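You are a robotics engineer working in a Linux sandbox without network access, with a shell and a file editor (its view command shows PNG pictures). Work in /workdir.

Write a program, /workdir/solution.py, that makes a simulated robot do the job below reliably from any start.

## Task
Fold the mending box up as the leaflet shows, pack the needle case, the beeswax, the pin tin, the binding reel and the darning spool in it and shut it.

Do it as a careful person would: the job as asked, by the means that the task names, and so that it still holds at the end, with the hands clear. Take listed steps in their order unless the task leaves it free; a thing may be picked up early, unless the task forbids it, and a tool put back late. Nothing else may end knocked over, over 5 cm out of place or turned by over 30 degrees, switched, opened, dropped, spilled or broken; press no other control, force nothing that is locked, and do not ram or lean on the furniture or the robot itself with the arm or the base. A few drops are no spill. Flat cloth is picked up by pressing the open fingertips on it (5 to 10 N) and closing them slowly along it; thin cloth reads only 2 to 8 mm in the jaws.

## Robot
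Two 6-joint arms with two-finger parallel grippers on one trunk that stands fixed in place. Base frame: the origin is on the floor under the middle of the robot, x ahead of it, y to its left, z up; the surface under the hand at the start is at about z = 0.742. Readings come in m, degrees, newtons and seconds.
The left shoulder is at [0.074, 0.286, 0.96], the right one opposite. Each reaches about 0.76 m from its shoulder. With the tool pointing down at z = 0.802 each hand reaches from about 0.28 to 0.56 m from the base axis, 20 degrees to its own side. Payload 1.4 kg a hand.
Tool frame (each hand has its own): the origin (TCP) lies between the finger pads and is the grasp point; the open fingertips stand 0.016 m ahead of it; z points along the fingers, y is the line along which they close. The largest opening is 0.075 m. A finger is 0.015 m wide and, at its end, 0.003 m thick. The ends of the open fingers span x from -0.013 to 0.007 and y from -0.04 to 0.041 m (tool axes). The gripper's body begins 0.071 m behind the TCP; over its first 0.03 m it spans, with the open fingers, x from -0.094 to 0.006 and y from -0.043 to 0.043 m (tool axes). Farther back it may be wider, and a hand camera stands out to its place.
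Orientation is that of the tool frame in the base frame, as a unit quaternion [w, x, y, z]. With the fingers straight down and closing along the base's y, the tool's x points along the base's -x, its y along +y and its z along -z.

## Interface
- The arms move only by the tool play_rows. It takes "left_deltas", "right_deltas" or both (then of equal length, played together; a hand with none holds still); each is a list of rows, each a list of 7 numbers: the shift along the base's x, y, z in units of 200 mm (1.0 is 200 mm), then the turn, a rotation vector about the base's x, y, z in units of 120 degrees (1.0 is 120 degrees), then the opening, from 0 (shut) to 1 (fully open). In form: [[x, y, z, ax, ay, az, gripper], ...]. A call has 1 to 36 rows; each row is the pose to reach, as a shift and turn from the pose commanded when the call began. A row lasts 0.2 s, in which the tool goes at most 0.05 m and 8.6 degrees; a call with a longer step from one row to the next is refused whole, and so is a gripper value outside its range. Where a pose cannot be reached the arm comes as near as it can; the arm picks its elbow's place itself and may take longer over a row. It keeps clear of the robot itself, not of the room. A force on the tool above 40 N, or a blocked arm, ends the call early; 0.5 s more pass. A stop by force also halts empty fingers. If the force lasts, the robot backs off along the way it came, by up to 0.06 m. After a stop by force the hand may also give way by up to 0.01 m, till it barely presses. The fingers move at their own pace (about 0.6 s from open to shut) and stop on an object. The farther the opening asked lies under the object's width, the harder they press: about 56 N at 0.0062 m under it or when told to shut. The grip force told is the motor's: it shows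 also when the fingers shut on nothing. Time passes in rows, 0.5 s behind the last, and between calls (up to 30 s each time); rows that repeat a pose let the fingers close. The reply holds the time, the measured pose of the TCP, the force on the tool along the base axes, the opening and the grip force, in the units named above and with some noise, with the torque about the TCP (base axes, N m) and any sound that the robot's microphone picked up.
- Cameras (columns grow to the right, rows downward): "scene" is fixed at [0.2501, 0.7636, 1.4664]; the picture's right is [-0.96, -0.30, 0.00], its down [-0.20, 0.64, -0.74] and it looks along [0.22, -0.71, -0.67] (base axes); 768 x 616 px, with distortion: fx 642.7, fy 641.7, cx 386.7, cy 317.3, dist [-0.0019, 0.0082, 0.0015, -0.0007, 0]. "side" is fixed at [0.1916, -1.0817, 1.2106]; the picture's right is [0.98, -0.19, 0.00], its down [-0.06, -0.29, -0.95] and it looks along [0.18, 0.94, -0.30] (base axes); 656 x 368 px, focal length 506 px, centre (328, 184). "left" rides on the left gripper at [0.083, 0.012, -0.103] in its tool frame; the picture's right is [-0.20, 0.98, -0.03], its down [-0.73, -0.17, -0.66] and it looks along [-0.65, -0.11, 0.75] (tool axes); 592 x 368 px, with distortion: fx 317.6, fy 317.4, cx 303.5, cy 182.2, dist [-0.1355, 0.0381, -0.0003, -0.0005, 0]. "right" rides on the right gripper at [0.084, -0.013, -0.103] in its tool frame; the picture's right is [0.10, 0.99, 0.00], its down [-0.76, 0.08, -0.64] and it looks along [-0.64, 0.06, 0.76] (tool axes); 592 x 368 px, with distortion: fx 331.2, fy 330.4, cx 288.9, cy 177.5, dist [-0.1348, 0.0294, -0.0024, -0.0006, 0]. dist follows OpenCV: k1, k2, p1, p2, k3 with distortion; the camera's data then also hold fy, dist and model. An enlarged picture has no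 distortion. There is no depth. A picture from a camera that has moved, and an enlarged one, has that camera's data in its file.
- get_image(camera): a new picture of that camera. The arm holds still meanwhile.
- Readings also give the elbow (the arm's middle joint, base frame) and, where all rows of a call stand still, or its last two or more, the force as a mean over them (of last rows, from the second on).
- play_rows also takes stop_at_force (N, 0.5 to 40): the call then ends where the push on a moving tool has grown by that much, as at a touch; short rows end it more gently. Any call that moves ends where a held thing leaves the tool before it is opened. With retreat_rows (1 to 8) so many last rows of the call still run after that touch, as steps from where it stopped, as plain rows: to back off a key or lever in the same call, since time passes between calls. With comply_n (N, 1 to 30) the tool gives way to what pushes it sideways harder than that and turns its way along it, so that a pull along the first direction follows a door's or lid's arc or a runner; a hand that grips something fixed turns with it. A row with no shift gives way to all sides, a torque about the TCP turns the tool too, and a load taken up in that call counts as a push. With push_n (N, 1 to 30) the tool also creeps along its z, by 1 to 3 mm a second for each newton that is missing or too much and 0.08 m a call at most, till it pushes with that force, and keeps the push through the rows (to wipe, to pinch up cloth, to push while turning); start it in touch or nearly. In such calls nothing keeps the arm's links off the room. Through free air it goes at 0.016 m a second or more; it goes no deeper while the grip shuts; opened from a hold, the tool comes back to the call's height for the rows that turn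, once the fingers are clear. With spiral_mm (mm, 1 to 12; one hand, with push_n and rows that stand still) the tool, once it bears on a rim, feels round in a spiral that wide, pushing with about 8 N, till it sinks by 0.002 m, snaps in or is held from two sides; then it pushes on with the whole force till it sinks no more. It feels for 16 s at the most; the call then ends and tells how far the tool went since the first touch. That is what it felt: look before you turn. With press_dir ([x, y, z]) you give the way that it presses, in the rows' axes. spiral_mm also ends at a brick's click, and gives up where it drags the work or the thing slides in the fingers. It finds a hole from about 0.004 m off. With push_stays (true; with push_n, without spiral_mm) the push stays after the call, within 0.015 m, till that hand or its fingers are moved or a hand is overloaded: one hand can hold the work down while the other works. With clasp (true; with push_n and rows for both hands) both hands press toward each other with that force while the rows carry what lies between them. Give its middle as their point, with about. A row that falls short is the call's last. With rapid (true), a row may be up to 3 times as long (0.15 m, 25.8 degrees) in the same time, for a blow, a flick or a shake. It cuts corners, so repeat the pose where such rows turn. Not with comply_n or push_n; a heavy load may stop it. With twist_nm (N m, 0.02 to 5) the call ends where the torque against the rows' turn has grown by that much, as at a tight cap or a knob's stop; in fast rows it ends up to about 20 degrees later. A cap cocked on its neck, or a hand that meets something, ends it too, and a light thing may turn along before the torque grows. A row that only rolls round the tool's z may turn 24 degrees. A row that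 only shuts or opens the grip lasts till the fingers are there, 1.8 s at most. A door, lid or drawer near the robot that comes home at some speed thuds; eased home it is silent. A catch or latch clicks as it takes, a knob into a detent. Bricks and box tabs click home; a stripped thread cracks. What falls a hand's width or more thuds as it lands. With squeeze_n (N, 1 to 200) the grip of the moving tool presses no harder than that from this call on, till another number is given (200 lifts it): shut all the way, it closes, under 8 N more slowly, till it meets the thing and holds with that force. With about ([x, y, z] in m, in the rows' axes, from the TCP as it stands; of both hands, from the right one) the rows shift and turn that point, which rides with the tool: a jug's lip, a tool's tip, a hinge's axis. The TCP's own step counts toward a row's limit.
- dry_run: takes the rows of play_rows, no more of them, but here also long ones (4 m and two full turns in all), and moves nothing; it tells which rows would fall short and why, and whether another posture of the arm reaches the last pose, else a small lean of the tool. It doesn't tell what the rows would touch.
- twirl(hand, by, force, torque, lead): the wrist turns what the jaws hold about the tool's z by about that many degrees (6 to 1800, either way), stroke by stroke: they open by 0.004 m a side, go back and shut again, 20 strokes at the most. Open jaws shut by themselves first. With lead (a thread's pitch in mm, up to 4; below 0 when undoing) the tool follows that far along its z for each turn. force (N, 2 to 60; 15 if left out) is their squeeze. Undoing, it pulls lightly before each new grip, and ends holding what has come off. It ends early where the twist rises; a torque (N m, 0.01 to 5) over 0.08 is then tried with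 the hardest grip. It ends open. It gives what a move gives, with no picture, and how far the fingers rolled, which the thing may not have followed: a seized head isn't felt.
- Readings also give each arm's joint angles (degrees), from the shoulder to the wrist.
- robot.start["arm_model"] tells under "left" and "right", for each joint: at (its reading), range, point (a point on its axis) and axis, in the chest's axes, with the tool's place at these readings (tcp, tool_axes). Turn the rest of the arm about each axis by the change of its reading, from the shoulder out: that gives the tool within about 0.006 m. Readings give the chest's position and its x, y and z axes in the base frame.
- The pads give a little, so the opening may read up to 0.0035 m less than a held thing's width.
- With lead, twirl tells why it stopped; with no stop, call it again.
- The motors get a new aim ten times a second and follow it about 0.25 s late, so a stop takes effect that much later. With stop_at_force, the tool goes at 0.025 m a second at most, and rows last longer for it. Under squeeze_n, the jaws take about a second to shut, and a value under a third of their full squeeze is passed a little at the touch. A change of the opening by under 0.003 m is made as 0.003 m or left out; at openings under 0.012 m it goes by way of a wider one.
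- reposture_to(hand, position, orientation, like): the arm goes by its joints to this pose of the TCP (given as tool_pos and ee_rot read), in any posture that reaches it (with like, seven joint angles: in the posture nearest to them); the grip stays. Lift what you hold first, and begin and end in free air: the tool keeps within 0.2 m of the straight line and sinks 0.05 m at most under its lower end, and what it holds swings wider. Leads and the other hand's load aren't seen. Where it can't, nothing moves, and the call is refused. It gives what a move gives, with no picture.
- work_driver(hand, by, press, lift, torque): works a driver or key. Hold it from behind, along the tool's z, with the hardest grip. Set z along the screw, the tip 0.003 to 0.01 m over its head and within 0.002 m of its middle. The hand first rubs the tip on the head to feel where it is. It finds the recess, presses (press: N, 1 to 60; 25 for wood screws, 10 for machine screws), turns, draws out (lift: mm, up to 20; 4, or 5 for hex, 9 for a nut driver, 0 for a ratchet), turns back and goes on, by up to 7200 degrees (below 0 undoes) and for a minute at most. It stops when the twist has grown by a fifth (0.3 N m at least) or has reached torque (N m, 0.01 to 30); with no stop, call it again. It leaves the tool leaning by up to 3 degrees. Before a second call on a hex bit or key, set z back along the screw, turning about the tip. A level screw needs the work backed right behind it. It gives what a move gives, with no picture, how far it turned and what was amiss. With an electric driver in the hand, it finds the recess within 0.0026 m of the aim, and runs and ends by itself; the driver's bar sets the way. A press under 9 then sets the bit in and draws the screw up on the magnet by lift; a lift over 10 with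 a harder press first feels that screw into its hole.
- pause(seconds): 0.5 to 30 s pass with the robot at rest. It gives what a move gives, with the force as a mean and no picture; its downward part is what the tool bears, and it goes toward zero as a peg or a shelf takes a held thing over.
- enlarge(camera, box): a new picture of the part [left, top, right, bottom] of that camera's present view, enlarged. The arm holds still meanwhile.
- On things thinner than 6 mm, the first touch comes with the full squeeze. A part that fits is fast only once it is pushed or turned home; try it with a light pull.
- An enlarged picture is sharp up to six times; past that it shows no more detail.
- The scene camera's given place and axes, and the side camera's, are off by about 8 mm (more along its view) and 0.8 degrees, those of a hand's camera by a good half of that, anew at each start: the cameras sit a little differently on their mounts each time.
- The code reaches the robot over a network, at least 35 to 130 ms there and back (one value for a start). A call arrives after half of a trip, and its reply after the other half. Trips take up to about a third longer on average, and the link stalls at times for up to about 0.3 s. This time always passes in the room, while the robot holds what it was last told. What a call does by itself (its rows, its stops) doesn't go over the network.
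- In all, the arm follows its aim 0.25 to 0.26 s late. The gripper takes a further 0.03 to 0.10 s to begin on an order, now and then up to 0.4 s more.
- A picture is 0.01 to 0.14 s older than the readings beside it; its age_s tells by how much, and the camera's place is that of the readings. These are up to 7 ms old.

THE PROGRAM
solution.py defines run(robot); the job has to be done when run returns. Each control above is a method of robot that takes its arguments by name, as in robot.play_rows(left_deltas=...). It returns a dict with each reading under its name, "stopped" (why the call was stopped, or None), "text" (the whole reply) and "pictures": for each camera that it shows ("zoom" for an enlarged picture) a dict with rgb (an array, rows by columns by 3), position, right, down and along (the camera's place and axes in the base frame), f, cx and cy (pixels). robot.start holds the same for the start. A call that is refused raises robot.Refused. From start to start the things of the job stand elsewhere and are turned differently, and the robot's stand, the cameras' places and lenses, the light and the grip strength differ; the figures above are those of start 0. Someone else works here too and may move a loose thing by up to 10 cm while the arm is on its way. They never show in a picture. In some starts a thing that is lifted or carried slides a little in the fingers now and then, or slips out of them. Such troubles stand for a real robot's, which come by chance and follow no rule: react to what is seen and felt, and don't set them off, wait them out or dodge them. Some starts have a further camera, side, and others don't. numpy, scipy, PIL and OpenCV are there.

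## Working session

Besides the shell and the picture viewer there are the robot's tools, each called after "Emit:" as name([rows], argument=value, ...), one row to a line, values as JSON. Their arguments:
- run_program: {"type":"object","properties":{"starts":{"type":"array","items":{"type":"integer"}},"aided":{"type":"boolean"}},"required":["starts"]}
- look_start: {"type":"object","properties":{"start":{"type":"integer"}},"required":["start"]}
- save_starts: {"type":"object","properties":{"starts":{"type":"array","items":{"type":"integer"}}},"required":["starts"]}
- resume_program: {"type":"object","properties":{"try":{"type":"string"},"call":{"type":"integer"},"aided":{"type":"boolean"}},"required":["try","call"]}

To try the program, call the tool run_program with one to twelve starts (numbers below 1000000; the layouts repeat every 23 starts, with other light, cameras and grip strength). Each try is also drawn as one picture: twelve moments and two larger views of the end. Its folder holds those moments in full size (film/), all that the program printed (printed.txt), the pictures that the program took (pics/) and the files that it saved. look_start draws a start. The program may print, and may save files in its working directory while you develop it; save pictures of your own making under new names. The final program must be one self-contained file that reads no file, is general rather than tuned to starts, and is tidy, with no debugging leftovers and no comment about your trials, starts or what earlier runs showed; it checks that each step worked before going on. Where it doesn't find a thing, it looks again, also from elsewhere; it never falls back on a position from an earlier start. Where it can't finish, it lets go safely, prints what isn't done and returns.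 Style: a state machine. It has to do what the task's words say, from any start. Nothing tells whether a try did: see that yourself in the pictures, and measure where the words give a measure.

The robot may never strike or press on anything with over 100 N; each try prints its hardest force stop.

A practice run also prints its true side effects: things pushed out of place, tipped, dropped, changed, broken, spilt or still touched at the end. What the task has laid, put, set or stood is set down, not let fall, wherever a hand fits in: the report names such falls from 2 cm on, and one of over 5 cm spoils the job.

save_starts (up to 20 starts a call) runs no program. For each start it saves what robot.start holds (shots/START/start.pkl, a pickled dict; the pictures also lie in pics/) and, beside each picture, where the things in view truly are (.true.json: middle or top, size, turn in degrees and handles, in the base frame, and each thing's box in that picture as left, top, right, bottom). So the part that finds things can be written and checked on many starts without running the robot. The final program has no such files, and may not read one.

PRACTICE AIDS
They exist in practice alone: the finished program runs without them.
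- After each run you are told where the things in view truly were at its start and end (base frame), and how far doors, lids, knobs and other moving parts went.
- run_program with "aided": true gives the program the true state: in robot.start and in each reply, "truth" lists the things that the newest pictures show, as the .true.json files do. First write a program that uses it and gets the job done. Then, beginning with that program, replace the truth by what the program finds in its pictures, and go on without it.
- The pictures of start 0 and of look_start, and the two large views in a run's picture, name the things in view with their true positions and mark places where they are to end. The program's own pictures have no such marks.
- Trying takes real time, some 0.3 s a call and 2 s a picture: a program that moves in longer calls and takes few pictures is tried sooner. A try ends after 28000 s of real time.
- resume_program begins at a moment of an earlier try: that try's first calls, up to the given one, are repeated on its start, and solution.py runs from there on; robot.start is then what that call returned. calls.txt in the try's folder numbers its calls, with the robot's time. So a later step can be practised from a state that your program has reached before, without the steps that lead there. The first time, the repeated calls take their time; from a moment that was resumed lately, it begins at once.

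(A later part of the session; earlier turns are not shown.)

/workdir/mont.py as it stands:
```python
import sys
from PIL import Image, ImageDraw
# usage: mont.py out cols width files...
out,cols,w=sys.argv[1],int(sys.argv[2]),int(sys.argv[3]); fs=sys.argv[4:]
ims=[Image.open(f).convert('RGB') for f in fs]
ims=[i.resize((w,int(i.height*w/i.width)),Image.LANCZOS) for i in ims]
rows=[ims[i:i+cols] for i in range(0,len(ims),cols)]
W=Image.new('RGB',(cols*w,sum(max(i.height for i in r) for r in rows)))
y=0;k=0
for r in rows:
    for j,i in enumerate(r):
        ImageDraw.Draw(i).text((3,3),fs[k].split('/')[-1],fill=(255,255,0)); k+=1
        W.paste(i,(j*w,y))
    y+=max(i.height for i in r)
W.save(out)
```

Emit:
run_program(starts=[387,388,389,390,391,392,393,394,395,396])

```text
start 387: the program ran to its end; ended at 1182 s after 591 calls; force stops 0; side effects: none; picture: runs/097_start387/film.png
truly, at the start (base frame, m): mending box middle [0.388, 0.129, 0.747], turned -101.0 degrees; needle case middle [0.606, -0.18, 0.763], turned -46.0 degrees; mending box inside top [0.39, 0.128, 0.748], turned -101.0 degrees; beeswax middle [0.555, -0.248, 0.763], turned -33.0 degrees; pin tin middle [0.486, -0.229, 0.764], turned 47.0 degrees; binding reel middle [0.425, -0.123, 0.764], turned -127.0 degrees; darning spool middle [0.509, -0.139, 0.768], turned 8.0 degrees; mending box front wall middle [0.292, 0.147, 0.747], turned to -0.0 degrees (shut 90.0, open 0.0); mending box right front ear middle [0.268, 0.037, 0.747], turned to -0.0 degrees (shut 90.0, open 0.0); mending box wall top middle [0.267, 0.152, 0.747], turned to -0.0 degrees (shut 90.0, open 0.0); mending box right side middle [0.367, 0.018, 0.747], turned to 0.0 degrees (shut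 90.0, open 0.0); mending box inner wall middle [0.243, 0.157, 0.747], turned to 0.0 degrees (shut 90.0, open 0.0); mending box back wall middle [0.485, 0.11, 0.747], turned to -0.0 degrees (shut 90.0, open 0.0); mending box left front ear middle [0.312, 0.259, 0.747], turned to -0.0 degrees (shut 90.0, open 0.0); mending box right back ear middle [0.463, -0.001, 0.747], turned to 0.0 degrees (shut 90.0, open 0.0); mending box left side middle [0.41, 0.24, 0.747], turned to 0.0 degrees (shut 90.0, open 0.0)
truly, at the end (base frame, m): mending box middle [0.528, 0.044, 0.747], turned -22.0 degrees; needle case middle [0.606, -0.18, 0.763], turned -46.0 degrees; mending box inside top [0.529, 0.046, 0.748], turned -22.0 degrees; beeswax middle [0.555, -0.248, 0.763], turned -33.0 degrees; pin tin middle [0.486, -0.229, 0.764], turned 47.0 degrees; binding reel middle [0.425, -0.123, 0.764], turned -127.0 degrees; darning spool middle [0.509, -0.139, 0.768], turned 8.0 degrees
truly, parts that move: mending box front wall turns from 90 (shut) to 0 (open) degrees: -0 at the start, -0.9 to 90.9 on the way, 89.4 at the end; mending box right front ear turns from 90 (shut) to 0 (open) degrees: -0 at the start, -11.7 to 157.5 on the way, 89.5 at the end; mending box wall top turns from 90 (shut) to 0 (open) degrees: -0 at the start, -0 to 97.6 on the way, 80.7 at the end; mending box right side turns from 90 (shut) to 0 (open) degrees: 0 at the start, 0 to 142.9 on the way, 89.5 at the end; mending box inner wall turns from 90 (shut) to 0 (open) degrees: 0 at the start, 0 to 110 on the way, 98.2 at the end; mending box back wall turns from 90 (shut) to 0 (open) degrees: -0 at the start, -1.3 to 69.4 on the way, 30.3 at the end; mending box left front ear turns from 90 (shut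) to 0 (open) degrees: -0 at the start, -2.4 to 150.2 on the way, 89.5 at the end; mending box right back ear turns from 90 (shut) to 0 (open) degrees: 0 at the start, -14.7 to 145.5 on the way, 85.7 at the end
Not done: fold the wings and the flap, pack the items, spread the side walls, shut the lid.
Trouble in trying to raise the side walls: the left hand fell short.
Trouble in trying to fold the wings and the flap: the left hand fell short.
Trouble in trying to clear the hands: the left hand fell short.

start 388: the program ran to its end; ended at 1499 s after 870 calls; force stops 0; side effects: none; picture: runs/097_start388/film.png
truly, at the start (base frame, m): mending box middle [0.35, 0.143, 0.74], turned -74.0 degrees; needle case middle [0.394, -0.136, 0.756], turned 169.0 degrees; mending box inside top [0.351, 0.143, 0.741], turned -74.0 degrees; beeswax middle [0.368, -0.085, 0.757], turned 19.0 degrees; pin tin middle [0.448, -0.064, 0.758], turned 161.0 degrees; binding reel middle [0.544, -0.154, 0.758], turned 10.0 degrees; darning spool middle [0.461, -0.145, 0.762], turned 82.0 degrees; mending box left side middle [0.319, 0.252, 0.74], turned to 0.0 degrees (shut 90.0, open 0.0); mending box back wall middle [0.444, 0.17, 0.74], turned to -0.0 degrees (shut 90.0, open 0.0); mending box front wall middle [0.255, 0.116, 0.74], turned to -0.0 degrees (shut 90.0, open 0.0); mending box left back ear middle [0.413, 0.278, 0.74], turned to 0.0 degrees (shut 90.0, open 0.0); mending box wall top middle [0.231, 0.109, 0.74], turned to -0.0 degrees (shut 90.0, open 0.0); mending box left front ear middle [0.223, 0.224, 0.74], turned to -0.0 degrees (shut 90.0, open 0.0); mending box right side middle [0.381, 0.034, 0.74], turned to 0.0 degrees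 (shut 90.0, open 0.0); mending box inner wall middle [0.208, 0.103, 0.74], turned to -0.0 degrees (shut 90.0, open 0.0); mending box right back ear middle [0.474, 0.061, 0.74], turned to 0.0 degrees (shut 90.0, open 0.0)
truly, at the end (base frame, m): mending box middle [0.4, 0.279, 0.74], turned -141.0 degrees; needle case middle [0.386, 0.223, 0.75], turned 69.0 degrees; mending box inside top [0.401, 0.278, 0.741], turned -141.0 degrees; beeswax middle [0.46, 0.282, 0.751], turned 70.0 degrees; pin tin middle [0.421, 0.328, 0.752], turned -159.0 degrees; binding reel middle [0.346, 0.269, 0.752], turned -40.0 degrees; darning spool middle [0.401, 0.276, 0.756], turned 166.0 degrees; mending box wall top middle [0.354, 0.336, 0.784], turned to 80.6 degrees (shut 90.0, open 0.0); mending box right front ear middle [0.304, 0.296, 0.762], turned to 89.5 degrees (shut 90.0, open 0.0); mending box front wall middle [0.352, 0.339, 0.762], turned to 89.4 degrees (shut 90.0, open 0.0); mending box inner wall middle [0.357, 0.333, 0.763], turned to 98.4 degrees (shut 90.0, open 0.0); mending box lid flap middle [0.359, 0.33, 0.762], turned to 85.1 degrees (shut 90.0, open 0.0); mending box left front ear middle [0.405, 0.377, 0.762], turned to 89.5 degrees (shut 90.0, open 0.0); mending box lid middle [0.405, 0.273, 0.781], turned to 94.5 degrees (shut 90.0, open 0.0); mending box right side middle [0.328, 0.222, 0.762], turned to 89.4 degrees (shut 90.0, open 0.0); mending box right lid wing middle [0.335, 0.221, 0.764], turned to 88.4 degrees (shut 90.0, open 0.0)
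truly, parts that move: mending box left side turns from 90 (shut) to 0 (open) degrees: 0 at the start, 0 to 145.3 on the way, 89.4 at the end; mending box back wall turns from 90 (shut) to 0 (open) degrees: -0 at the start, -14 to 90.6 on the way, 87.2 at the end; mending box front wall turns from 90 (shut) to 0 (open) degrees: -0 at the start, -0 to 91.1 on the way, 89.4 at the end; mending box left back ear turns from 90 (shut) to 0 (open) degrees: 0 at the start, -19.1 to 150.8 on the way, 89.5 at the end; mending box wall top turns from 90 (shut) to 0 (open) degrees: -0 at the start, -0 to 98.1 on the way, 80.6 at the end; mending box left front ear turns from 90 (shut) to 0 (open) degrees: -0 at the start, -21.3 to 156.6 on the way, 89.5 at the end; mending box right side turns from 90 (shut) to 0 (open) degrees: 0 at the start, 0 to 141.8 on the way, 89.4 at the end; mending box inner wall turns from 90 (shut) to 0 (open) degrees: -0 at the start, -0 to 109.2 on the way, 98.4 at the end
The box is folded, packed and shut.

start 389: the program ran to its end; ended at 1555 s after 930 calls; force stops 0; side effects: none; picture: runs/097_start389/film.png
truly, at the start (base frame, m): mending box middle [0.307, 0.325, 0.74], turned -86.0 degrees; needle case middle [0.523, -0.055, 0.757], turned 166.0 degrees; mending box inside top [0.309, 0.326, 0.741], turned -86.0 degrees; beeswax middle [0.425, -0.105, 0.757], turned 150.0 degrees; pin tin middle [0.404, -0.001, 0.758], turned 119.0 degrees; binding reel middle [0.428, 0.043, 0.756], turned -106.0 degrees; darning spool middle [0.508, -0.005, 0.762], turned -179.0 degrees; mending box right back ear middle [0.412, 0.219, 0.74], turned to 0.0 degrees (shut 90.0, open 0.0); mending box back wall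 middle [0.405, 0.332, 0.74], turned to -0.0 degrees (shut 90.0, open 0.0); mending box right side middle [0.314, 0.213, 0.74], turned to 0.0 degrees (shut 90.0, open 0.0); mending box right lid wing middle [0.507, 0.235, 0.74], turned to 0.0 degrees (shut 90.0, open 0.0); mending box lid middle [0.498, 0.338, 0.74], turned to 0.0 degrees (shut 90.0, open 0.0); mending box front wall middle [0.209, 0.319, 0.74], turned to -0.0 degrees (shut 90.0, open 0.0); mending box right front ear middle [0.214, 0.206, 0.74], turned to -0.0 degrees (shut 90.0, open 0.0); mending box left back ear middle [0.397, 0.444, 0.74], turned to 0.0 degrees (shut 90.0, open 0.0); mending box left side middle [0.3, 0.438, 0.74], turned to 0.0 degrees (shut 90.0, open 0.0)
truly, at the end (base frame, m): mending box middle [0.385, 0.291, 0.74], turned -143.0 degrees; needle case middle [0.335, 0.282, 0.751], turned 38.0 degrees; mending box inside top [0.386, 0.289, 0.741], turned -143.0 degrees; beeswax middle [0.372, 0.238, 0.751], turned 38.0 degrees; pin tin middle [0.444, 0.292, 0.753], turned -52.0 degrees; binding reel middle [0.406, 0.338, 0.751], turned 21.0 degrees; darning spool middle [0.387, 0.288, 0.756], turned -49.0 degrees; mending box wall top middle [0.341, 0.349, 0.783], turned to 81.2 degrees (shut 90.0, open 0.0); mending box front wall middle [0.339, 0.352, 0.761], turned to 89.4 degrees (shut 90.0, open 0.0); mending box inner wall middle [0.343, 0.346, 0.763], turned to 97.8 degrees (shut 90.0, open 0.0); mending box lid flap middle [0.346, 0.343, 0.763], turned to 85.6 degrees (shut 90.0, open 0.0); mending box left front ear middle [0.392, 0.388, 0.762], turned to 89.5 degrees (shut 90.0, open 0.0); mending box lid middle [0.389, 0.285, 0.781], turned to 93.9 degrees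 (shut 90.0, open 0.0); mending box right side middle [0.312, 0.235, 0.761], turned to 89.3 degrees (shut 90.0, open 0.0); mending box right lid wing middle [0.318, 0.234, 0.765], turned to 88.4 degrees (shut 90.0, open 0.0); mending box left lid wing middle [0.458, 0.34, 0.765], turned to 87.4 degrees (shut 90.0, open 0.0)
truly, parts that move: mending box right back ear turns from 90 (shut) to 0 (open) degrees: 0 at the start, -16.5 to 150.4 on the way, 89.7 at the end; mending box back wall turns from 90 (shut) to 0 (open) degrees: -0 at the start, -1.1 to 90.6 on the way, 87.3 at the end; mending box right side turns from 90 (shut) to 0 (open) degrees: 0 at the start, -0.3 to 144.7 on the way, 89.3 at the end; mending box right lid wing turns from 90 (shut) to 0 (open) degrees: 0 at the start, 0 to 148.7 on the way, 88.4 at the end; mending box lid turns from 90 (shut) to 0 (open) degrees: 0 at the start, -1.6 to 93.9 on the way, 93.9 at the end; mending box front wall turns from 90 (shut) to 0 (open) degrees: -0 at the start, -0.1 to 90.7 on the way, 89.4 at the end; mending box right front ear turns from 90 (shut) to 0 (open) degrees: -0 at the start, -8 to 151.1 on the way, 89.5 at the end; mending box left back ear turns from 90 (shut) to 0 (open) degrees: 0 at the start, -19.7 to 153.8 on the way, 89.7 at the end
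The box is folded, packed and shut.

start 390: the program ran to its end; ended at 1655 s after 969 calls; force stops 0; side effects: none; picture: runs/097_start390/film.png
truly, at the start (base frame, m): mending box middle [0.345, 0.325, 0.742], turned -40.0 degrees; needle case middle [0.536, 0.024, 0.76], turned -130.0 degrees; mending box inside top [0.346, 0.326, 0.744], turned -40.0 degrees; beeswax middle [0.569, -0.059, 0.761], turned -64.0 degrees; pin tin middle [0.484, -0.066, 0.76], turned 91.0 degrees; binding reel middle [0.414, -0.052, 0.76], turned -169.0 degrees; darning spool middle [0.463, 0.018, 0.766], turned 148.0 degrees; mending box front wall middle [0.282, 0.25, 0.742], turned to -0.0 degrees (shut 90.0, open 0.0); mending box wall top middle [0.266, 0.231, 0.742], turned to -0.0 degrees (shut 90.0, open 0.0); mending box right front ear middle [0.367, 0.175, 0.742], turned to -0.0 degrees (shut 90.0, open 0.0); mending box inner wall middle [0.25, 0.212, 0.742], turned to 0.0 degrees (shut 90.0, open 0.0); mending box right side middle [0.431, 0.252, 0.742], turned to 0.0 degrees (shut 90.0, open 0.0); mending box left front ear middle [0.194, 0.321, 0.742], turned to -0.0 degrees (shut 90.0, open 0.0); mending box left side middle [0.259, 0.398, 0.742], turned to 0.0 degrees (shut 90.0, open 0.0); mending box back wall middle [0.409, 0.4, 0.742], turned to -0.0 degrees (shut 90.0, open 0.0); mending box right back ear middle [0.494, 0.327, 0.742], turned to 0.0 degrees (shut 90.0, open 0.0)
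truly, at the end (base frame, m): mending box middle [0.378, 0.369, 0.742], turned -164.0 degrees; needle case middle [0.415, 0.402, 0.754], turned -45.0 degrees; mending box inside top [0.379, 0.367, 0.744], turned -164.0 degrees; beeswax middle [0.374, 0.362, 0.755], turned 15.0 degrees; pin tin middle [0.332, 0.319, 0.754], turned -163.0 degrees; binding reel middle [0.43, 0.35, 0.753], turned -153.0 degrees; darning spool middle [0.332, 0.379, 0.759], turned -77.0 degrees; mending box right front ear middle [0.296, 0.422, 0.764], turned to 89.5 degrees (shut 90.0, open 0.0); mending box wall top middle [0.359, 0.439, 0.786], turned to 80.8 degrees (shut 90.0, open 0.0); mending box right lid wing middle [0.295, 0.341, 0.767], turned to 88.8 degrees (shut 90.0, open 0.0); mending box right side middle [0.29, 0.344, 0.764], turned to 89.3 degrees (shut 90.0, open 0.0); mending box front wall middle [0.358, 0.443, 0.764], turned to 89.4 degrees (shut 90.0, open 0.0); mending box inner wall middle [0.36, 0.436, 0.765], turned to 98.1 degrees (shut 90.0, open 0.0); mending box lid flap middle [0.361, 0.431, 0.765], turned to 85.6 degrees (shut 90.0, open 0.0); mending box lid middle [0.38, 0.362, 0.784], turned to 94.0 degrees (shut 90.0, open 0.0); mending box right back ear middle [0.333, 0.28, 0.764], turned to 90.0 degrees (shut 90.0, open 0.0)
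truly, parts that move: mending box front wall turns from 90 (shut) to 0 (open) degrees: -0 at the start, -0 to 90.7 on the way, 89.4 at the end; mending box wall top turns from 90 (shut) to 0 (open) degrees: -0 at the start, -0 to 98 on the way, 80.8 at the end; mending box right front ear turns from 90 (shut) to 0 (open) degrees: -0 at the start, -7.9 to 153.5 on the way, 89.5 at the end; mending box inner wall turns from 90 (shut) to 0 (open) degrees: 0 at the start, 0 to 109.9 on the way, 98.1 at the end; mending box right side turns from 90 (shut) to 0 (open) degrees: 0 at the start, -0.4 to 144.6 on the way, 89.3 at the end; mending box left front ear turns from 90 (shut) to 0 (open) degrees: -0 at the start, -19 to 152 on the way, 89.5 at the end; mending box left side turns from 90 (shut) to 0 (open) degrees: 0 at the start, 0 to 144.5 on the way, 89.3 at the end; mending box back wall turns from 90 (shut) to 0 (open) degrees: -0 at the start, -1.2 to 90.6 on the way, 87.3 at the end
The box is folded, packed and shut.

start 391: the program ran to its end; ended at 1609 s after 938 calls; force stops 0; side effects: none; picture: runs/097_start391/film.png
truly, at the start (base frame, m): mending box middle [0.393, 0.149, 0.744], turned -24.0 degrees; needle case middle [0.455, -0.146, 0.759], turned -168.0 degrees; mending box inside top [0.394, 0.15, 0.745], turned -24.0 degrees; beeswax middle [0.452, -0.228, 0.761], turned 29.0 degrees; pin tin middle [0.549, -0.106, 0.761], turned 166.0 degrees; binding reel middle [0.601, -0.211, 0.762], turned 114.0 degrees; darning spool middle [0.553, -0.208, 0.765], turned -119.0 degrees; mending box left front ear middle [0.25, 0.102, 0.744], turned to -0.0 degrees (shut 90.0, open 0.0); mending box inner wall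 middle [0.334, 0.013, 0.744], turned to 0.0 degrees (shut 90.0, open 0.0); mending box wall top middle [0.344, 0.036, 0.744], turned to -0.0 degrees (shut 90.0, open 0.0); mending box front wall middle [0.354, 0.059, 0.744], turned to -0.0 degrees (shut 90.0, open 0.0); mending box left side middle [0.29, 0.194, 0.744], turned to 0.0 degrees (shut 90.0, open 0.0); mending box right front ear middle [0.457, 0.012, 0.744], turned to -0.0 degrees (shut 90.0, open 0.0); mending box right side middle [0.497, 0.103, 0.744], turned to 0.0 degrees (shut 90.0, open 0.0); mending box left back ear middle [0.329, 0.283, 0.744], turned to 0.0 degrees (shut 90.0, open 0.0); mending box back wall middle [0.433, 0.239, 0.744], turned to -0.0 degrees (shut 90.0, open 0.0)
truly, at the end (base frame, m): mending box middle [0.388, 0.174, 0.744], turned -139.0 degrees; needle case middle [0.448, 0.178, 0.754], turned -109.0 degrees; mending box inside top [0.389, 0.173, 0.745], turned -139.0 degrees; beeswax middle [0.41, 0.228, 0.755], turned 43.0 degrees; pin tin middle [0.334, 0.165, 0.755], turned 145.0 degrees; binding reel middle [0.39, 0.173, 0.756], turned 169.0 degrees; darning spool middle [0.374, 0.123, 0.759], turned -127.0 degrees; mending box wall top middle [0.34, 0.23, 0.787], turned to 81.9 degrees (shut 90.0, open 0.0); mending box right front ear middle [0.291, 0.188, 0.766], turned to 89.5 degrees (shut 90.0, open 0.0); mending box front wall middle [0.338, 0.233, 0.766], turned to 89.4 degrees (shut 90.0, open 0.0); mending box inner wall middle [0.342, 0.227, 0.767], turned to 97.1 degrees (shut 90.0, open 0.0); mending box lid flap middle [0.345, 0.224, 0.766], turned to 85.3 degrees (shut 90.0, open 0.0); mending box lid middle [0.392, 0.169, 0.785], turned to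 94.3 degrees (shut 90.0, open 0.0); mending box right lid wing middle [0.324, 0.114, 0.769], turned to 87.4 degrees (shut 90.0, open 0.0); mending box right side middle [0.318, 0.115, 0.766], turned to 89.4 degrees (shut 90.0, open 0.0); mending box left front ear middle [0.389, 0.272, 0.766], turned to 89.5 degrees (shut 90.0, open 0.0)
truly, parts that move: mending box left front ear turns from 90 (shut) to 0 (open) degrees: -0 at the start, -0.9 to 161.1 on the way, 89.5 at the end; mending box inner wall turns from 90 (shut) to 0 (open) degrees: 0 at the start, -0.1 to 109.1 on the way, 97.1 at the end; mending box wall top turns from 90 (shut) to 0 (open) degrees: -0 at the start, -0 to 98.9 on the way, 81.9 at the end; mending box front wall turns from 90 (shut) to 0 (open) degrees: -0 at the start, -0 to 91.3 on the way, 89.4 at the end; mending box left side turns from 90 (shut) to 0 (open) degrees: 0 at the start, 0 to 143 on the way, 89.4 at the end; mending box right front ear turns from 90 (shut) to 0 (open) degrees: -0 at the start, -5.1 to 156.6 on the way, 89.5 at the end; mending box right side turns from 90 (shut) to 0 (open) degrees: 0 at the start, 0 to 143.6 on the way, 89.4 at the end; mending box left back ear turns from 90 (shut) to 0 (open) degrees: 0 at the start, -12.1 to 156.1 on the way, 89.8 at the end
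The box is folded, packed and shut.

start 392: the program ran to its end; ended at 1526 s after 890 calls; force stops 0; side effects: none; picture: runs/097_start392/film.png
truly, at the start (base frame, m): mending box middle [0.425, 0.214, 0.738], turned -47.0 degrees; needle case middle [0.459, -0.127, 0.755], turned -149.0 degrees; mending box inside top [0.427, 0.215, 0.739], turned -47.0 degrees; beeswax middle [0.55, -0.17, 0.756], turned -160.0 degrees; pin tin middle [0.466, -0.257, 0.757], turned -167.0 degrees; binding reel middle [0.387, -0.276, 0.755], turned -175.0 degrees; darning spool middle [0.426, -0.221, 0.759], turned -54.0 degrees; mending box inner wall middle [0.317, 0.113, 0.738], turned to 0.0 degrees (shut 90.0, open 0.0); mending box wall top middle [0.335, 0.13, 0.738], turned to -0.0 degrees (shut 90.0, open 0.0); mending box front wall middle [0.353, 0.147, 0.738], turned to -0.0 degrees (shut 90.0, open 0.0); mending box right front ear middle [0.429, 0.063, 0.738], turned to -0.0 degrees (shut 90.0, open 0.0); mending box left front ear middle [0.275, 0.228, 0.738], turned to -0.0 degrees (shut 90.0, open 0.0); mending box right side middle [0.502, 0.131, 0.738], turned to 0.0 degrees (shut 90.0, open 0.0); mending box left side middle [0.348, 0.297, 0.738], turned to 0.0 degrees (shut 90.0, open 0.0); notions board middle [0.459, -0.215, 0.741], turned 142.0 degrees; mending box back wall middle [0.497, 0.281, 0.738], turned to -0.0 degrees (shut 90.0, open 0.0)
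truly, at the end (base frame, m): mending box middle [0.384, 0.157, 0.738], turned -139.0 degrees; needle case middle [0.332, 0.148, 0.749], turned 104.0 degrees; mending box inside top [0.385, 0.155, 0.739], turned -139.0 degrees; beeswax middle [0.39, 0.155, 0.75], turned -109.0 degrees; pin tin middle [0.44, 0.163, 0.751], turned -96.0 degrees; binding reel middle [0.372, 0.104, 0.749], turned 120.0 degrees; darning spool middle [0.401, 0.204, 0.754], turned -118.0 degrees; mending box wall top middle [0.336, 0.212, 0.782], turned to 82.1 degrees (shut 90.0, open 0.0); mending box front wall middle [0.334, 0.215, 0.76], turned to 89.4 degrees (shut 90.0, open 0.0); mending box left front ear middle [0.385, 0.254, 0.76], turned to 89.5 degrees (shut 90.0, open 0.0); mending box inner wall middle [0.339, 0.209, 0.761], turned to 96.9 degrees (shut 90.0, open 0.0); mending box lid flap middle [0.342, 0.206, 0.76], turned to 85.3 degrees (shut 90.0, open 0.0); mending box right front ear middle [0.287, 0.17, 0.76], turned to 89.5 degrees (shut 90.0, open 0.0); mending box lid middle [0.389, 0.151, 0.779], turned to 94.3 degrees (shut 90.0, open 0.0); mending box left side middle [0.454, 0.217, 0.76], turned to 89.4 degrees (shut 90.0, open 0.0); mending box left lid wing middle [0.454, 0.211, 0.762], turned to 87.4 degrees (shut 90.0, open 0.0)
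truly, parts that move: mending box inner wall turns from 90 (shut) to 0 (open) degrees: 0 at the start, 0 to 109.8 on the way, 96.9 at the end; mending box wall top turns from 90 (shut) to 0 (open) degrees: -0 at the start, -0 to 98.1 on the way, 82.1 at the end; mending box front wall turns from 90 (shut) to 0 (open) degrees: -0 at the start, -0 to 91 on the way, 89.4 at the end; mending box right front ear turns from 90 (shut) to 0 (open) degrees: -0 at the start, -5.4 to 158.2 on the way, 89.5 at the end; mending box left front ear turns from 90 (shut) to 0 (open) degrees: -0 at the start, -18.7 to 157.2 on the way, 89.5 at the end; mending box right side turns from 90 (shut) to 0 (open) degrees: 0 at the start, -0.2 to 143.5 on the way, 89.4 at the end; mending box left side turns from 90 (shut) to 0 (open) degrees: 0 at the start, 0 to 144.4 on the way, 89.4 at the end; mending box back wall turns from 90 (shut) to 0 (open) degrees: -0 at the start, -1.2 to 90.6 on the way, 87.3 at the end
The box is folded, packed and shut.

start 393: the program ran to its end; ended at 1734 s after 994 calls; force stops 0; side effects: none; picture: runs/097_start393/film.png
truly, at the start (base frame, m): mending box middle [0.414, 0.161, 0.747], turned -82.0 degrees; needle case middle [0.581, -0.021, 0.763], turned 46.0 degrees; mending box inside top [0.416, 0.161, 0.749], turned -82.0 degrees; beeswax middle [0.478, -0.058, 0.764], turned -92.0 degrees; pin tin middle [0.568, -0.206, 0.764], turned -148.0 degrees; binding reel middle [0.56, -0.127, 0.764], turned -40.0 degrees; darning spool middle [0.475, -0.13, 0.768], turned 173.0 degrees; mending box wall top middle [0.292, 0.144, 0.747], turned to -0.0 degrees (shut 90.0, open 0.0); mending box front wall middle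 [0.317, 0.147, 0.747], turned to -0.0 degrees (shut 90.0, open 0.0); mending box inner wall middle [0.268, 0.14, 0.747], turned to -0.0 degrees (shut 90.0, open 0.0); mending box left front ear middle [0.299, 0.259, 0.747], turned to -0.0 degrees (shut 90.0, open 0.0); mending box right front ear middle [0.331, 0.035, 0.747], turned to -0.0 degrees (shut 90.0, open 0.0); mending box left side middle [0.398, 0.273, 0.747], turned to 0.0 degrees (shut 90.0, open 0.0); mending box right side middle [0.43, 0.049, 0.747], turned to 0.0 degrees (shut 90.0, open 0.0); mending box back wall middle [0.511, 0.175, 0.747], turned to -0.0 degrees (shut 90.0, open 0.0); mending box left back ear middle [0.495, 0.287, 0.747], turned to 0.0 degrees (shut 90.0, open 0.0)
truly, at the end (base frame, m): mending box middle [0.418, 0.149, 0.747], turned 28.0 degrees; needle case middle [0.369, 0.159, 0.757], turned 29.0 degrees; mending box inside top [0.417, 0.151, 0.749], turned 28.0 degrees; beeswax middle [0.475, 0.149, 0.758], turned 28.0 degrees; pin tin middle [0.443, 0.2, 0.759], turned -118.0 degrees; binding reel middle [0.395, 0.104, 0.759], turned -129.0 degrees; darning spool middle [0.416, 0.152, 0.763], turned -82.0 degrees; mending box left back ear middle [0.324, 0.183, 0.769], turned to 90.2 degrees (shut 90.0, open 0.0); mending box back wall middle [0.382, 0.218, 0.769], turned to 87.6 degrees (shut 90.0, open 0.0); mending box right back ear middle [0.444, 0.245, 0.769], turned to 90.2 degrees (shut 90.0, open 0.0); mending box lid middle [0.415, 0.155, 0.788], turned to 94.3 degrees (shut 90.0, open 0.0); mending box left lid wing middle [0.338, 0.113, 0.772], turned to 88.1 degrees (shut 90.0, open 0.0); mending box left side middle [0.337, 0.107, 0.769], turned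 to 89.5 degrees (shut 90.0, open 0.0)
truly, parts that move: mending box wall top turns from 90 (shut) to 0 (open) degrees: -0 at the start, -0 to 98.6 on the way, 81.2 at the end; mending box front wall turns from 90 (shut) to 0 (open) degrees: -0 at the start, -2.6 to 90.9 on the way, 89.4 at the end; mending box inner wall turns from 90 (shut) to 0 (open) degrees: -0 at the start, -0 to 108.7 on the way, 97.7 at the end; mending box left front ear turns from 90 (shut) to 0 (open) degrees: -0 at the start, -17.6 to 156.1 on the way, 89.5 at the end; mending box right front ear turns from 90 (shut) to 0 (open) degrees: -0 at the start, -1.3 to 149.8 on the way, 89.5 at the end; mending box left side turns from 90 (shut) to 0 (open) degrees: 0 at the start, 0 to 143.9 on the way, 89.5 at the end; mending box right side turns from 90 (shut) to 0 (open) degrees: 0 at the start, 0 to 143.2 on the way, 88.7 at the end; mending box back wall turns from 90 (shut) to 0 (open) degrees: -0 at the start, -1.3 to 90.6 on the way, 87.6 at the end
The box is folded, packed and shut.

start 394: the program ran to its end; ended at 1623 s after 878 calls; force stops 0; side effects: none; picture: runs/097_start394/film.png
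truly, at the start (base frame, m): mending box middle [0.521, 0.168, 0.736], turned 2.0 degrees; needle case middle [0.527, -0.095, 0.752], turned 167.0 degrees; mending box inside top [0.521, 0.17, 0.737], turned 2.0 degrees; beeswax middle [0.573, -0.188, 0.754], turned -68.0 degrees; pin tin middle [0.375, -0.163, 0.754], turned -6.0 degrees; binding reel middle [0.472, -0.232, 0.753], turned 135.0 degrees; darning spool middle [0.439, -0.115, 0.759], turned -66.0 degrees; notions board middle [0.486, -0.16, 0.739], turned 91.0 degrees; mending box left front ear middle [0.412, 0.063, 0.736], turned to -0.0 degrees (shut 90.0, open 0.0); mending box left side middle [0.407, 0.164, 0.736], turned to 0.0 degrees (shut 90.0, open 0.0); mending box inner wall middle [0.526, 0.021, 0.736], turned to 0.0 degrees (shut 90.0, open 0.0); mending box left back ear middle [0.404, 0.261, 0.736], turned to 0.0 degrees (shut 90.0, open 0.0); mending box wall top middle [0.526, 0.045, 0.736], turned to -0.0 degrees (shut 90.0, open 0.0); mending box front wall middle [0.525, 0.07, 0.736], turned to -0.0 degrees (shut 90.0, open 0.0); mending box back wall middle [0.517, 0.266, 0.736], turned to -0.0 degrees (shut 90.0, open 0.0); mending box left lid wing middle [0.41, 0.358, 0.736], turned to 0.0 degrees (shut 90.0, open 0.0)
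truly, at the end (base frame, m): mending box middle [0.419, 0.096, 0.736], turned -137.0 degrees; needle case middle [0.425, 0.097, 0.746], turned 75.0 degrees; mending box inside top [0.42, 0.095, 0.737], turned -137.0 degrees; beeswax middle [0.368, 0.085, 0.748], turned -137.0 degrees; pin tin middle [0.434, 0.148, 0.748], turned 67.0 degrees; binding reel middle [0.476, 0.107, 0.747], turned 43.0 degrees; darning spool middle [0.408, 0.043, 0.753], turned 83.0 degrees
truly, parts that move: mending box left front ear turns from 90 (shut) to 0 (open) degrees: -0 at the start, -14.1 to 151 on the way, 89.5 at the end; mending box left side turns from 90 (shut) to 0 (open) degrees: 0 at the start, 0 to 142.8 on the way, 89.4 at the end; mending box inner wall turns from 90 (shut) to 0 (open) degrees: 0 at the start, -0.1 to 109.9 on the way, 98.5 at the end; mending box left back ear turns from 90 (shut) to 0 (open) degrees: 0 at the start, -11.9 to 149 on the way, 89.7 at the end; mending box wall top turns from 90 (shut) to 0 (open) degrees: -0 at the start, -0 to 98.5 on the way, 80.4 at the end; mending box front wall turns from 90 (shut) to 0 (open) degrees: -0 at the start, -1.3 to 91.2 on the way, 89.4 at the end; mending box back wall turns from 90 (shut) to 0 (open) degrees: -0 at the start, -1.1 to 90.6 on the way, 87.7 at the end; mending box left lid wing turns from 90 (shut) to 0 (open) degrees: 0 at the start, 0 to 148.7 on the way, 88.5 at the end
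The box is folded, packed and shut.

start 395: the program ran to its end; ended at 1739 s after 926 calls; force stops 0; side effects: none; picture: runs/097_start395/film.png
truly, at the start (base frame, m): mending box middle [0.367, 0.273, 0.735], turned 1.0 degrees; needle case middle [0.273, -0.091, 0.752], turned 73.0 degrees; mending box inside top [0.367, 0.275, 0.737], turned 1.0 degrees; beeswax middle [0.277, -0.023, 0.753], turned -98.0 degrees; pin tin middle [0.341, -0.011, 0.753], turned 164.0 degrees; binding reel middle [0.41, -0.056, 0.752], turned 134.0 degrees; darning spool middle [0.352, -0.092, 0.757], turned -117.0 degrees; notions board middle [0.332, -0.057, 0.738], turned -95.0 degrees; mending box left front ear middle [0.256, 0.171, 0.735], turned to -0.0 degrees (shut 90.0, open 0.0); mending box wall top middle [0.369, 0.15, 0.735], turned to -0.0 degrees (shut 90.0, open 0.0); mending box inner wall middle [0.37, 0.126, 0.735], turned to 0.0 degrees (shut 90.0, open 0.0); mending box front wall middle [0.369, 0.175, 0.735], turned to -0.0 degrees (shut 90.0, open 0.0); mending box left side middle [0.254, 0.272, 0.735], turned to 0.0 degrees (shut 90.0, open 0.0); mending box right front ear middle [0.482, 0.175, 0.735], turned to -0.0 degrees (shut 90.0, open 0.0); mending box right side middle [0.481, 0.275, 0.735], turned to 0.0 degrees (shut 90.0, open 0.0); mending box left back ear middle [0.253, 0.369, 0.735], turned to 0.0 degrees (shut 90.0, open 0.0)
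truly, at the end (base frame, m): mending box middle [0.407, 0.328, 0.735], turned -156.0 degrees; needle case middle [0.376, 0.278, 0.745], turned 144.0 degrees; mending box inside top [0.407, 0.326, 0.737], turned -156.0 degrees; beeswax middle [0.459, 0.317, 0.746], turned 24.0 degrees; pin tin middle [0.436, 0.37, 0.747], turned -125.0 degrees; binding reel middle [0.404, 0.323, 0.746], turned 127.0 degrees; darning spool middle [0.35, 0.331, 0.751], turned -107.0 degrees; mending box right front ear middle [0.318, 0.369, 0.757], turned to 89.5 degrees (shut 90.0, open 0.0); mending box wall top middle [0.377, 0.395, 0.779], turned to 81.1 degrees (shut 90.0, open 0.0); mending box front wall middle [0.375, 0.398, 0.757], turned to 89.4 degrees (shut 90.0, open 0.0); mending box inner wall middle [0.378, 0.392, 0.758], turned to 97.9 degrees (shut 90.0, open 0.0); mending box right side middle [0.323, 0.291, 0.757], turned to 89.4 degrees (shut 90.0, open 0.0); mending box lid flap middle [0.38, 0.388, 0.758], turned to 85.4 degrees (shut 90.0, open 0.0); mending box right lid wing middle [0.328, 0.288, 0.76], turned to 88.4 degrees (shut 90.0, open 0.0); mending box lid middle [0.409, 0.321, 0.777], turned to 94.2 degrees (shut 90.0, open 0.0); mending box left front ear middle [0.436, 0.421, 0.757], turned to 89.5 degrees (shut 90.0, open 0.0)
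truly, parts that move: mending box left front ear turns from 90 (shut) to 0 (open) degrees: -0 at the start, -21.4 to 156.7 on the way, 89.5 at the end; mending box wall top turns from 90 (shut) to 0 (open) degrees: -0 at the start, -0 to 97.9 on the way, 81.1 at the end; mending box inner wall turns from 90 (shut) to 0 (open) degrees: 0 at the start, 0 to 109.7 on the way, 97.9 at the end; mending box front wall turns from 90 (shut) to 0 (open) degrees: -0 at the start, -0.2 to 90.8 on the way, 89.4 at the end; mending box left side turns from 90 (shut) to 0 (open) degrees: 0 at the start, -0.5 to 145.4 on the way, 89.4 at the end; mending box right front ear turns from 90 (shut) to 0 (open) degrees: -0 at the start, -7.8 to 158.5 on the way, 89.5 at the end; mending box right side turns from 90 (shut) to 0 (open) degrees: 0 at the start, -0.4 to 144.7 on the way, 89.4 at the end; mending box left back ear turns from 90 (shut) to 0 (open) degrees: 0 at the start, -19.7 to 151.9 on the way, 89.6 at the end
The box is folded, packed and shut.

start 396: the program ran to its end; ended at 1861 s after 1022 calls; force stops 0; side effects: none; picture: runs/097_start396/film.png
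truly, at the start (base frame, m): mending box middle [0.474, 0.218, 0.745], turned 27.0 degrees; needle case middle [0.493, -0.106, 0.762], turned -141.0 degrees; mending box inside top [0.473, 0.219, 0.747], turned 27.0 degrees; beeswax middle [0.534, -0.01, 0.764], turned 18.0 degrees; pin tin middle [0.614, -0.088, 0.763], turned 70.0 degrees; binding reel middle [0.604, -0.171, 0.764], turned 165.0 degrees; darning spool middle [0.537, -0.165, 0.77], turned -41.0 degrees; mending box left side middle [0.374, 0.165, 0.745], turned to 0.0 degrees (shut 90.0, open 0.0); mending box left back ear middle [0.329, 0.252, 0.745], turned to 0.0 degrees (shut 90.0, open 0.0); mending box left front ear middle [0.42, 0.077, 0.745], turned to -0.0 degrees (shut 90.0, open 0.0); mending box left lid wing middle [0.293, 0.342, 0.745], turned to 0.0 degrees (shut 90.0, open 0.0); mending box back wall middle [0.429, 0.305, 0.745], turned to -0.0 degrees (shut 90.0, open 0.0); mending box front wall middle [0.519, 0.13, 0.745], turned to -0.0 degrees (shut 90.0, open 0.0); mending box wall top middle [0.531, 0.108, 0.745], turned to -0.0 degrees (shut 90.0, open 0.0); mending box lid middle [0.386, 0.387, 0.745], turned to 0.0 degrees (shut 90.0, open 0.0); mending box inner wall middle [0.542, 0.087, 0.745], turned to 0.0 degrees (shut 90.0, open 0.0)
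truly, at the end (base frame, m): mending box middle [0.422, 0.201, 0.745], turned -143.0 degrees; needle case middle [0.445, 0.248, 0.755], turned 127.0 degrees; mending box inside top [0.423, 0.199, 0.747], turned -143.0 degrees; beeswax middle [0.481, 0.206, 0.757], turned -53.0 degrees; pin tin middle [0.422, 0.199, 0.757], turned 17.0 degrees; binding reel middle [0.369, 0.194, 0.758], turned -143.0 degrees; darning spool middle [0.405, 0.146, 0.763], turned 55.0 degrees; mending box wall top middle [0.377, 0.259, 0.789], turned to 90.4 degrees (shut 90.0, open 0.0); mending box front wall middle [0.375, 0.262, 0.767], turned to 89.3 degrees (shut 90.0, open 0.0); mending box right front ear middle [0.326, 0.22, 0.767], turned to 89.5 degrees (shut 90.0, open 0.0); mending box inner wall middle [0.38, 0.256, 0.767], turned to 88.6 degrees (shut 90.0, open 0.0); mending box lid flap middle [0.383, 0.253, 0.767], turned to 84.8 degrees (shut 90.0, open 0.0); mending box left front ear middle [0.429, 0.298, 0.767], turned to 89.5 degrees (shut 90.0, open 0.0); mending box lid middle [0.426, 0.195, 0.786], turned to 94.7 degrees (shut 90.0, open 0.0); mending box right side middle [0.349, 0.145, 0.767], turned to 89.5 degrees (shut 90.0, open 0.0); mending box right lid wing middle [0.355, 0.144, 0.77], turned to 87.8 degrees (shut 90.0, open 0.0)
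truly, parts that move: mending box left side turns from 90 (shut) to 0 (open) degrees: 0 at the start, -0.2 to 144 on the way, 89.5 at the end; mending box left back ear turns from 90 (shut) to 0 (open) degrees: 0 at the start, -14.3 to 147 on the way, 89.3 at the end; mending box left front ear turns from 90 (shut) to 0 (open) degrees: -0 at the start, -6.2 to 147.6 on the way, 89.5 at the end; mending box left lid wing turns from 90 (shut) to 0 (open) degrees: 0 at the start, 0 to 148.8 on the way, 88 at the end; mending box back wall turns from 90 (shut) to 0 (open) degrees: -0 at the start, -1.1 to 90.6 on the way, 87.2 at the end; mending box front wall turns from 90 (shut) to 0 (open) degrees: -0 at the start, -0.3 to 90.9 on the way, 89.3 at the end; mending box wall top turns from 90 (shut) to 0 (open) degrees: -0 at the start, -0 to 98.6 on the way, 90.4 at the end; mending box lid turns from 90 (shut) to 0 (open) degrees: 0 at the start, -1.4 to 94.7 on the way, 94.7 at the end
The box is folded, packed and shut.
```

```bash
cd /workdir; python3 mont.py /tmp/m6.png 4 450 runs/097_start*/film/11_*.png; tail -36 runs/097_start387/calls.txt | cut -c1-200;  ls runs/097_start387/pics/*.png | sed 's/.*\///' | sort -n | tail -12 | tr '\n' ' '; grep -h "out of reach" runs/*/log.txt | cut -c1-330 | tail -20
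```

```text
556 1092.0 s play_rows
557 1094.3 s play_rows
558 1095.7 s play_rows
559 1098.6 s play_rows
560 1109.2 s pause
561 1112.1 s play_rows
562 1113.3 s play_rows
563 1115.1 s play_rows
564 1121.8 s play_rows
565 1121.8 s enlarge
566 1121.9 s enlarge
567 1135.6 s play_rows
568 1140.0 s play_rows
569 1140.0 s enlarge
570 1140.0 s enlarge
571 1140.1 s get_image
572 1141.4 s play_rows
573 1142.1 s play_rows
574 1144.3 s play_rows
575 1145.7 s play_rows
576 1147.6 s play_rows
577 1148.8 s play_rows
578 1150.3 s play_rows
579 1154.7 s play_rows
580 1158.8 s play_rows
581 1158.9 s enlarge
582 1158.9 s enlarge
583 1169.9 s play_rows
584 1173.7 s play_rows
585 1174.6 s play_rows
586 1175.5 s play_rows
587 1176.3 s play_rows
588 1177.4 s play_rows
589 1179.7 s play_rows
590 1181.4 s play_rows
591 1182.3 s play_rows
599_zoom.png 600_zoom.png 602_zoom.png 603_zoom.png 604_left.png 619_zoom.png 620_zoom.png 623_zoom.png 624_zoom.png 625_left.png 635_zoom.png 636_zoom.png [587 907s] STUCK clear the hands the move was cut short: out of reach
[589 908s]   REPLY ["right hand out of reach, approached as far as the arm can: row 1 (row 1: the arm would meet the robot's body; short by 0.011 m and 0.0 degrees)"]
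[589 908s] STUCK clear the hands the move was cut short: out of reach
[110 202s]   REPLY ['right hand out of reach, approached as far as the arm can: row 3 (row 3: the arm would meet the other arm; short by 0.005 m and 0.0 degrees)']
[111 203s]   REPLY ['left hand out of reach, approached as far as the arm can: row 1 (row 1: the arm would meet the other arm; short by 0.008 m and 0.0 degrees)']
[76 137s]   REPLY ['right hand out of reach, approached as far as the arm can: row 27 (row 27: the arm would meet the other arm; short by 0.011 m and 1.0 degrees)']
[79 140s]   REPLY ['left hand out of reach, approached as far as the arm can: row 2 (row 2: the arm would meet the other arm; short by 0.005 m and 0.0 degrees)']
[82 144s]   REPLY ['left hand out of reach, approached as far as the arm can: row 2 (row 2: the arm would meet the other arm; short by 0.006 m and 0.0 degrees)']
[91 162s]   REPLY ['right hand out of reach, approached as far as the arm can: row 27 (row 27: the arm would meet the other arm; short by 0.008 m and 1.0 degrees)']
[100 182s]   REPLY ['right hand out of reach, approached as far as the arm can: row 27 (row 27: the arm would meet the other arm; short by 0.012 m and 1.0 degrees)']
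[109 200s]   REPLY ['right hand out of reach, approached as far as the arm can: row 27 (row 27: the arm would meet the other arm; short by 0.011 m and 1.0 degrees)']
[112 204s]   REPLY ['left hand out of reach, approached as far as the arm can: row 2 (row 2: the arm would meet the other arm; short by 0.004 m and 0.0 degrees)']
[116 208s]   REPLY ['right hand out of reach, approached as far as the arm can: row 1 (row 1: the arm would meet the other arm; short by 0.005 m and 0.0 degrees)']
[117 209s]   REPLY ['right hand out of reach, approached as far as the arm can: row 1 (row 1: the arm would meet the other arm; short by 0.012 m and 0.0 degrees)']
[122 214s]   REPLY ['right hand out of reach, approached as far as the arm can: row 3 (row 3: the arm would meet the other arm; short by 0.009 m and 0.0 degrees)']
[127 219s]   REPLY ['right hand out of reach, approached as far as the arm can: row 1 (row 1: the arm would meet the other arm; short by 0.007 m and 0.0 degrees)']
[132 224s]   REPLY ['right hand out of reach, approached as far as the arm can: row 2 (row 2: the arm would meet the other arm; short by 0.012 m and 0.0 degrees)']
[135 227s]   REPLY ['left hand out of reach, approached as far as the arm can: row 2 (row 2: the arm would meet the other arm; short by 0.003 m and 0.0 degrees)']
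[138 231s]   REPLY ['left hand out of reach, approached as far as the arm can: row 2 (row 2: the arm would meet the other arm; short by 0.005 m and 0.0 degrees)']
[141 234s]   REPLY ['left hand out of reach, approached as far as the arm can: row 2 (row 2: the arm would meet the other arm; short by 0.008 m and 0.0 degrees)']
```

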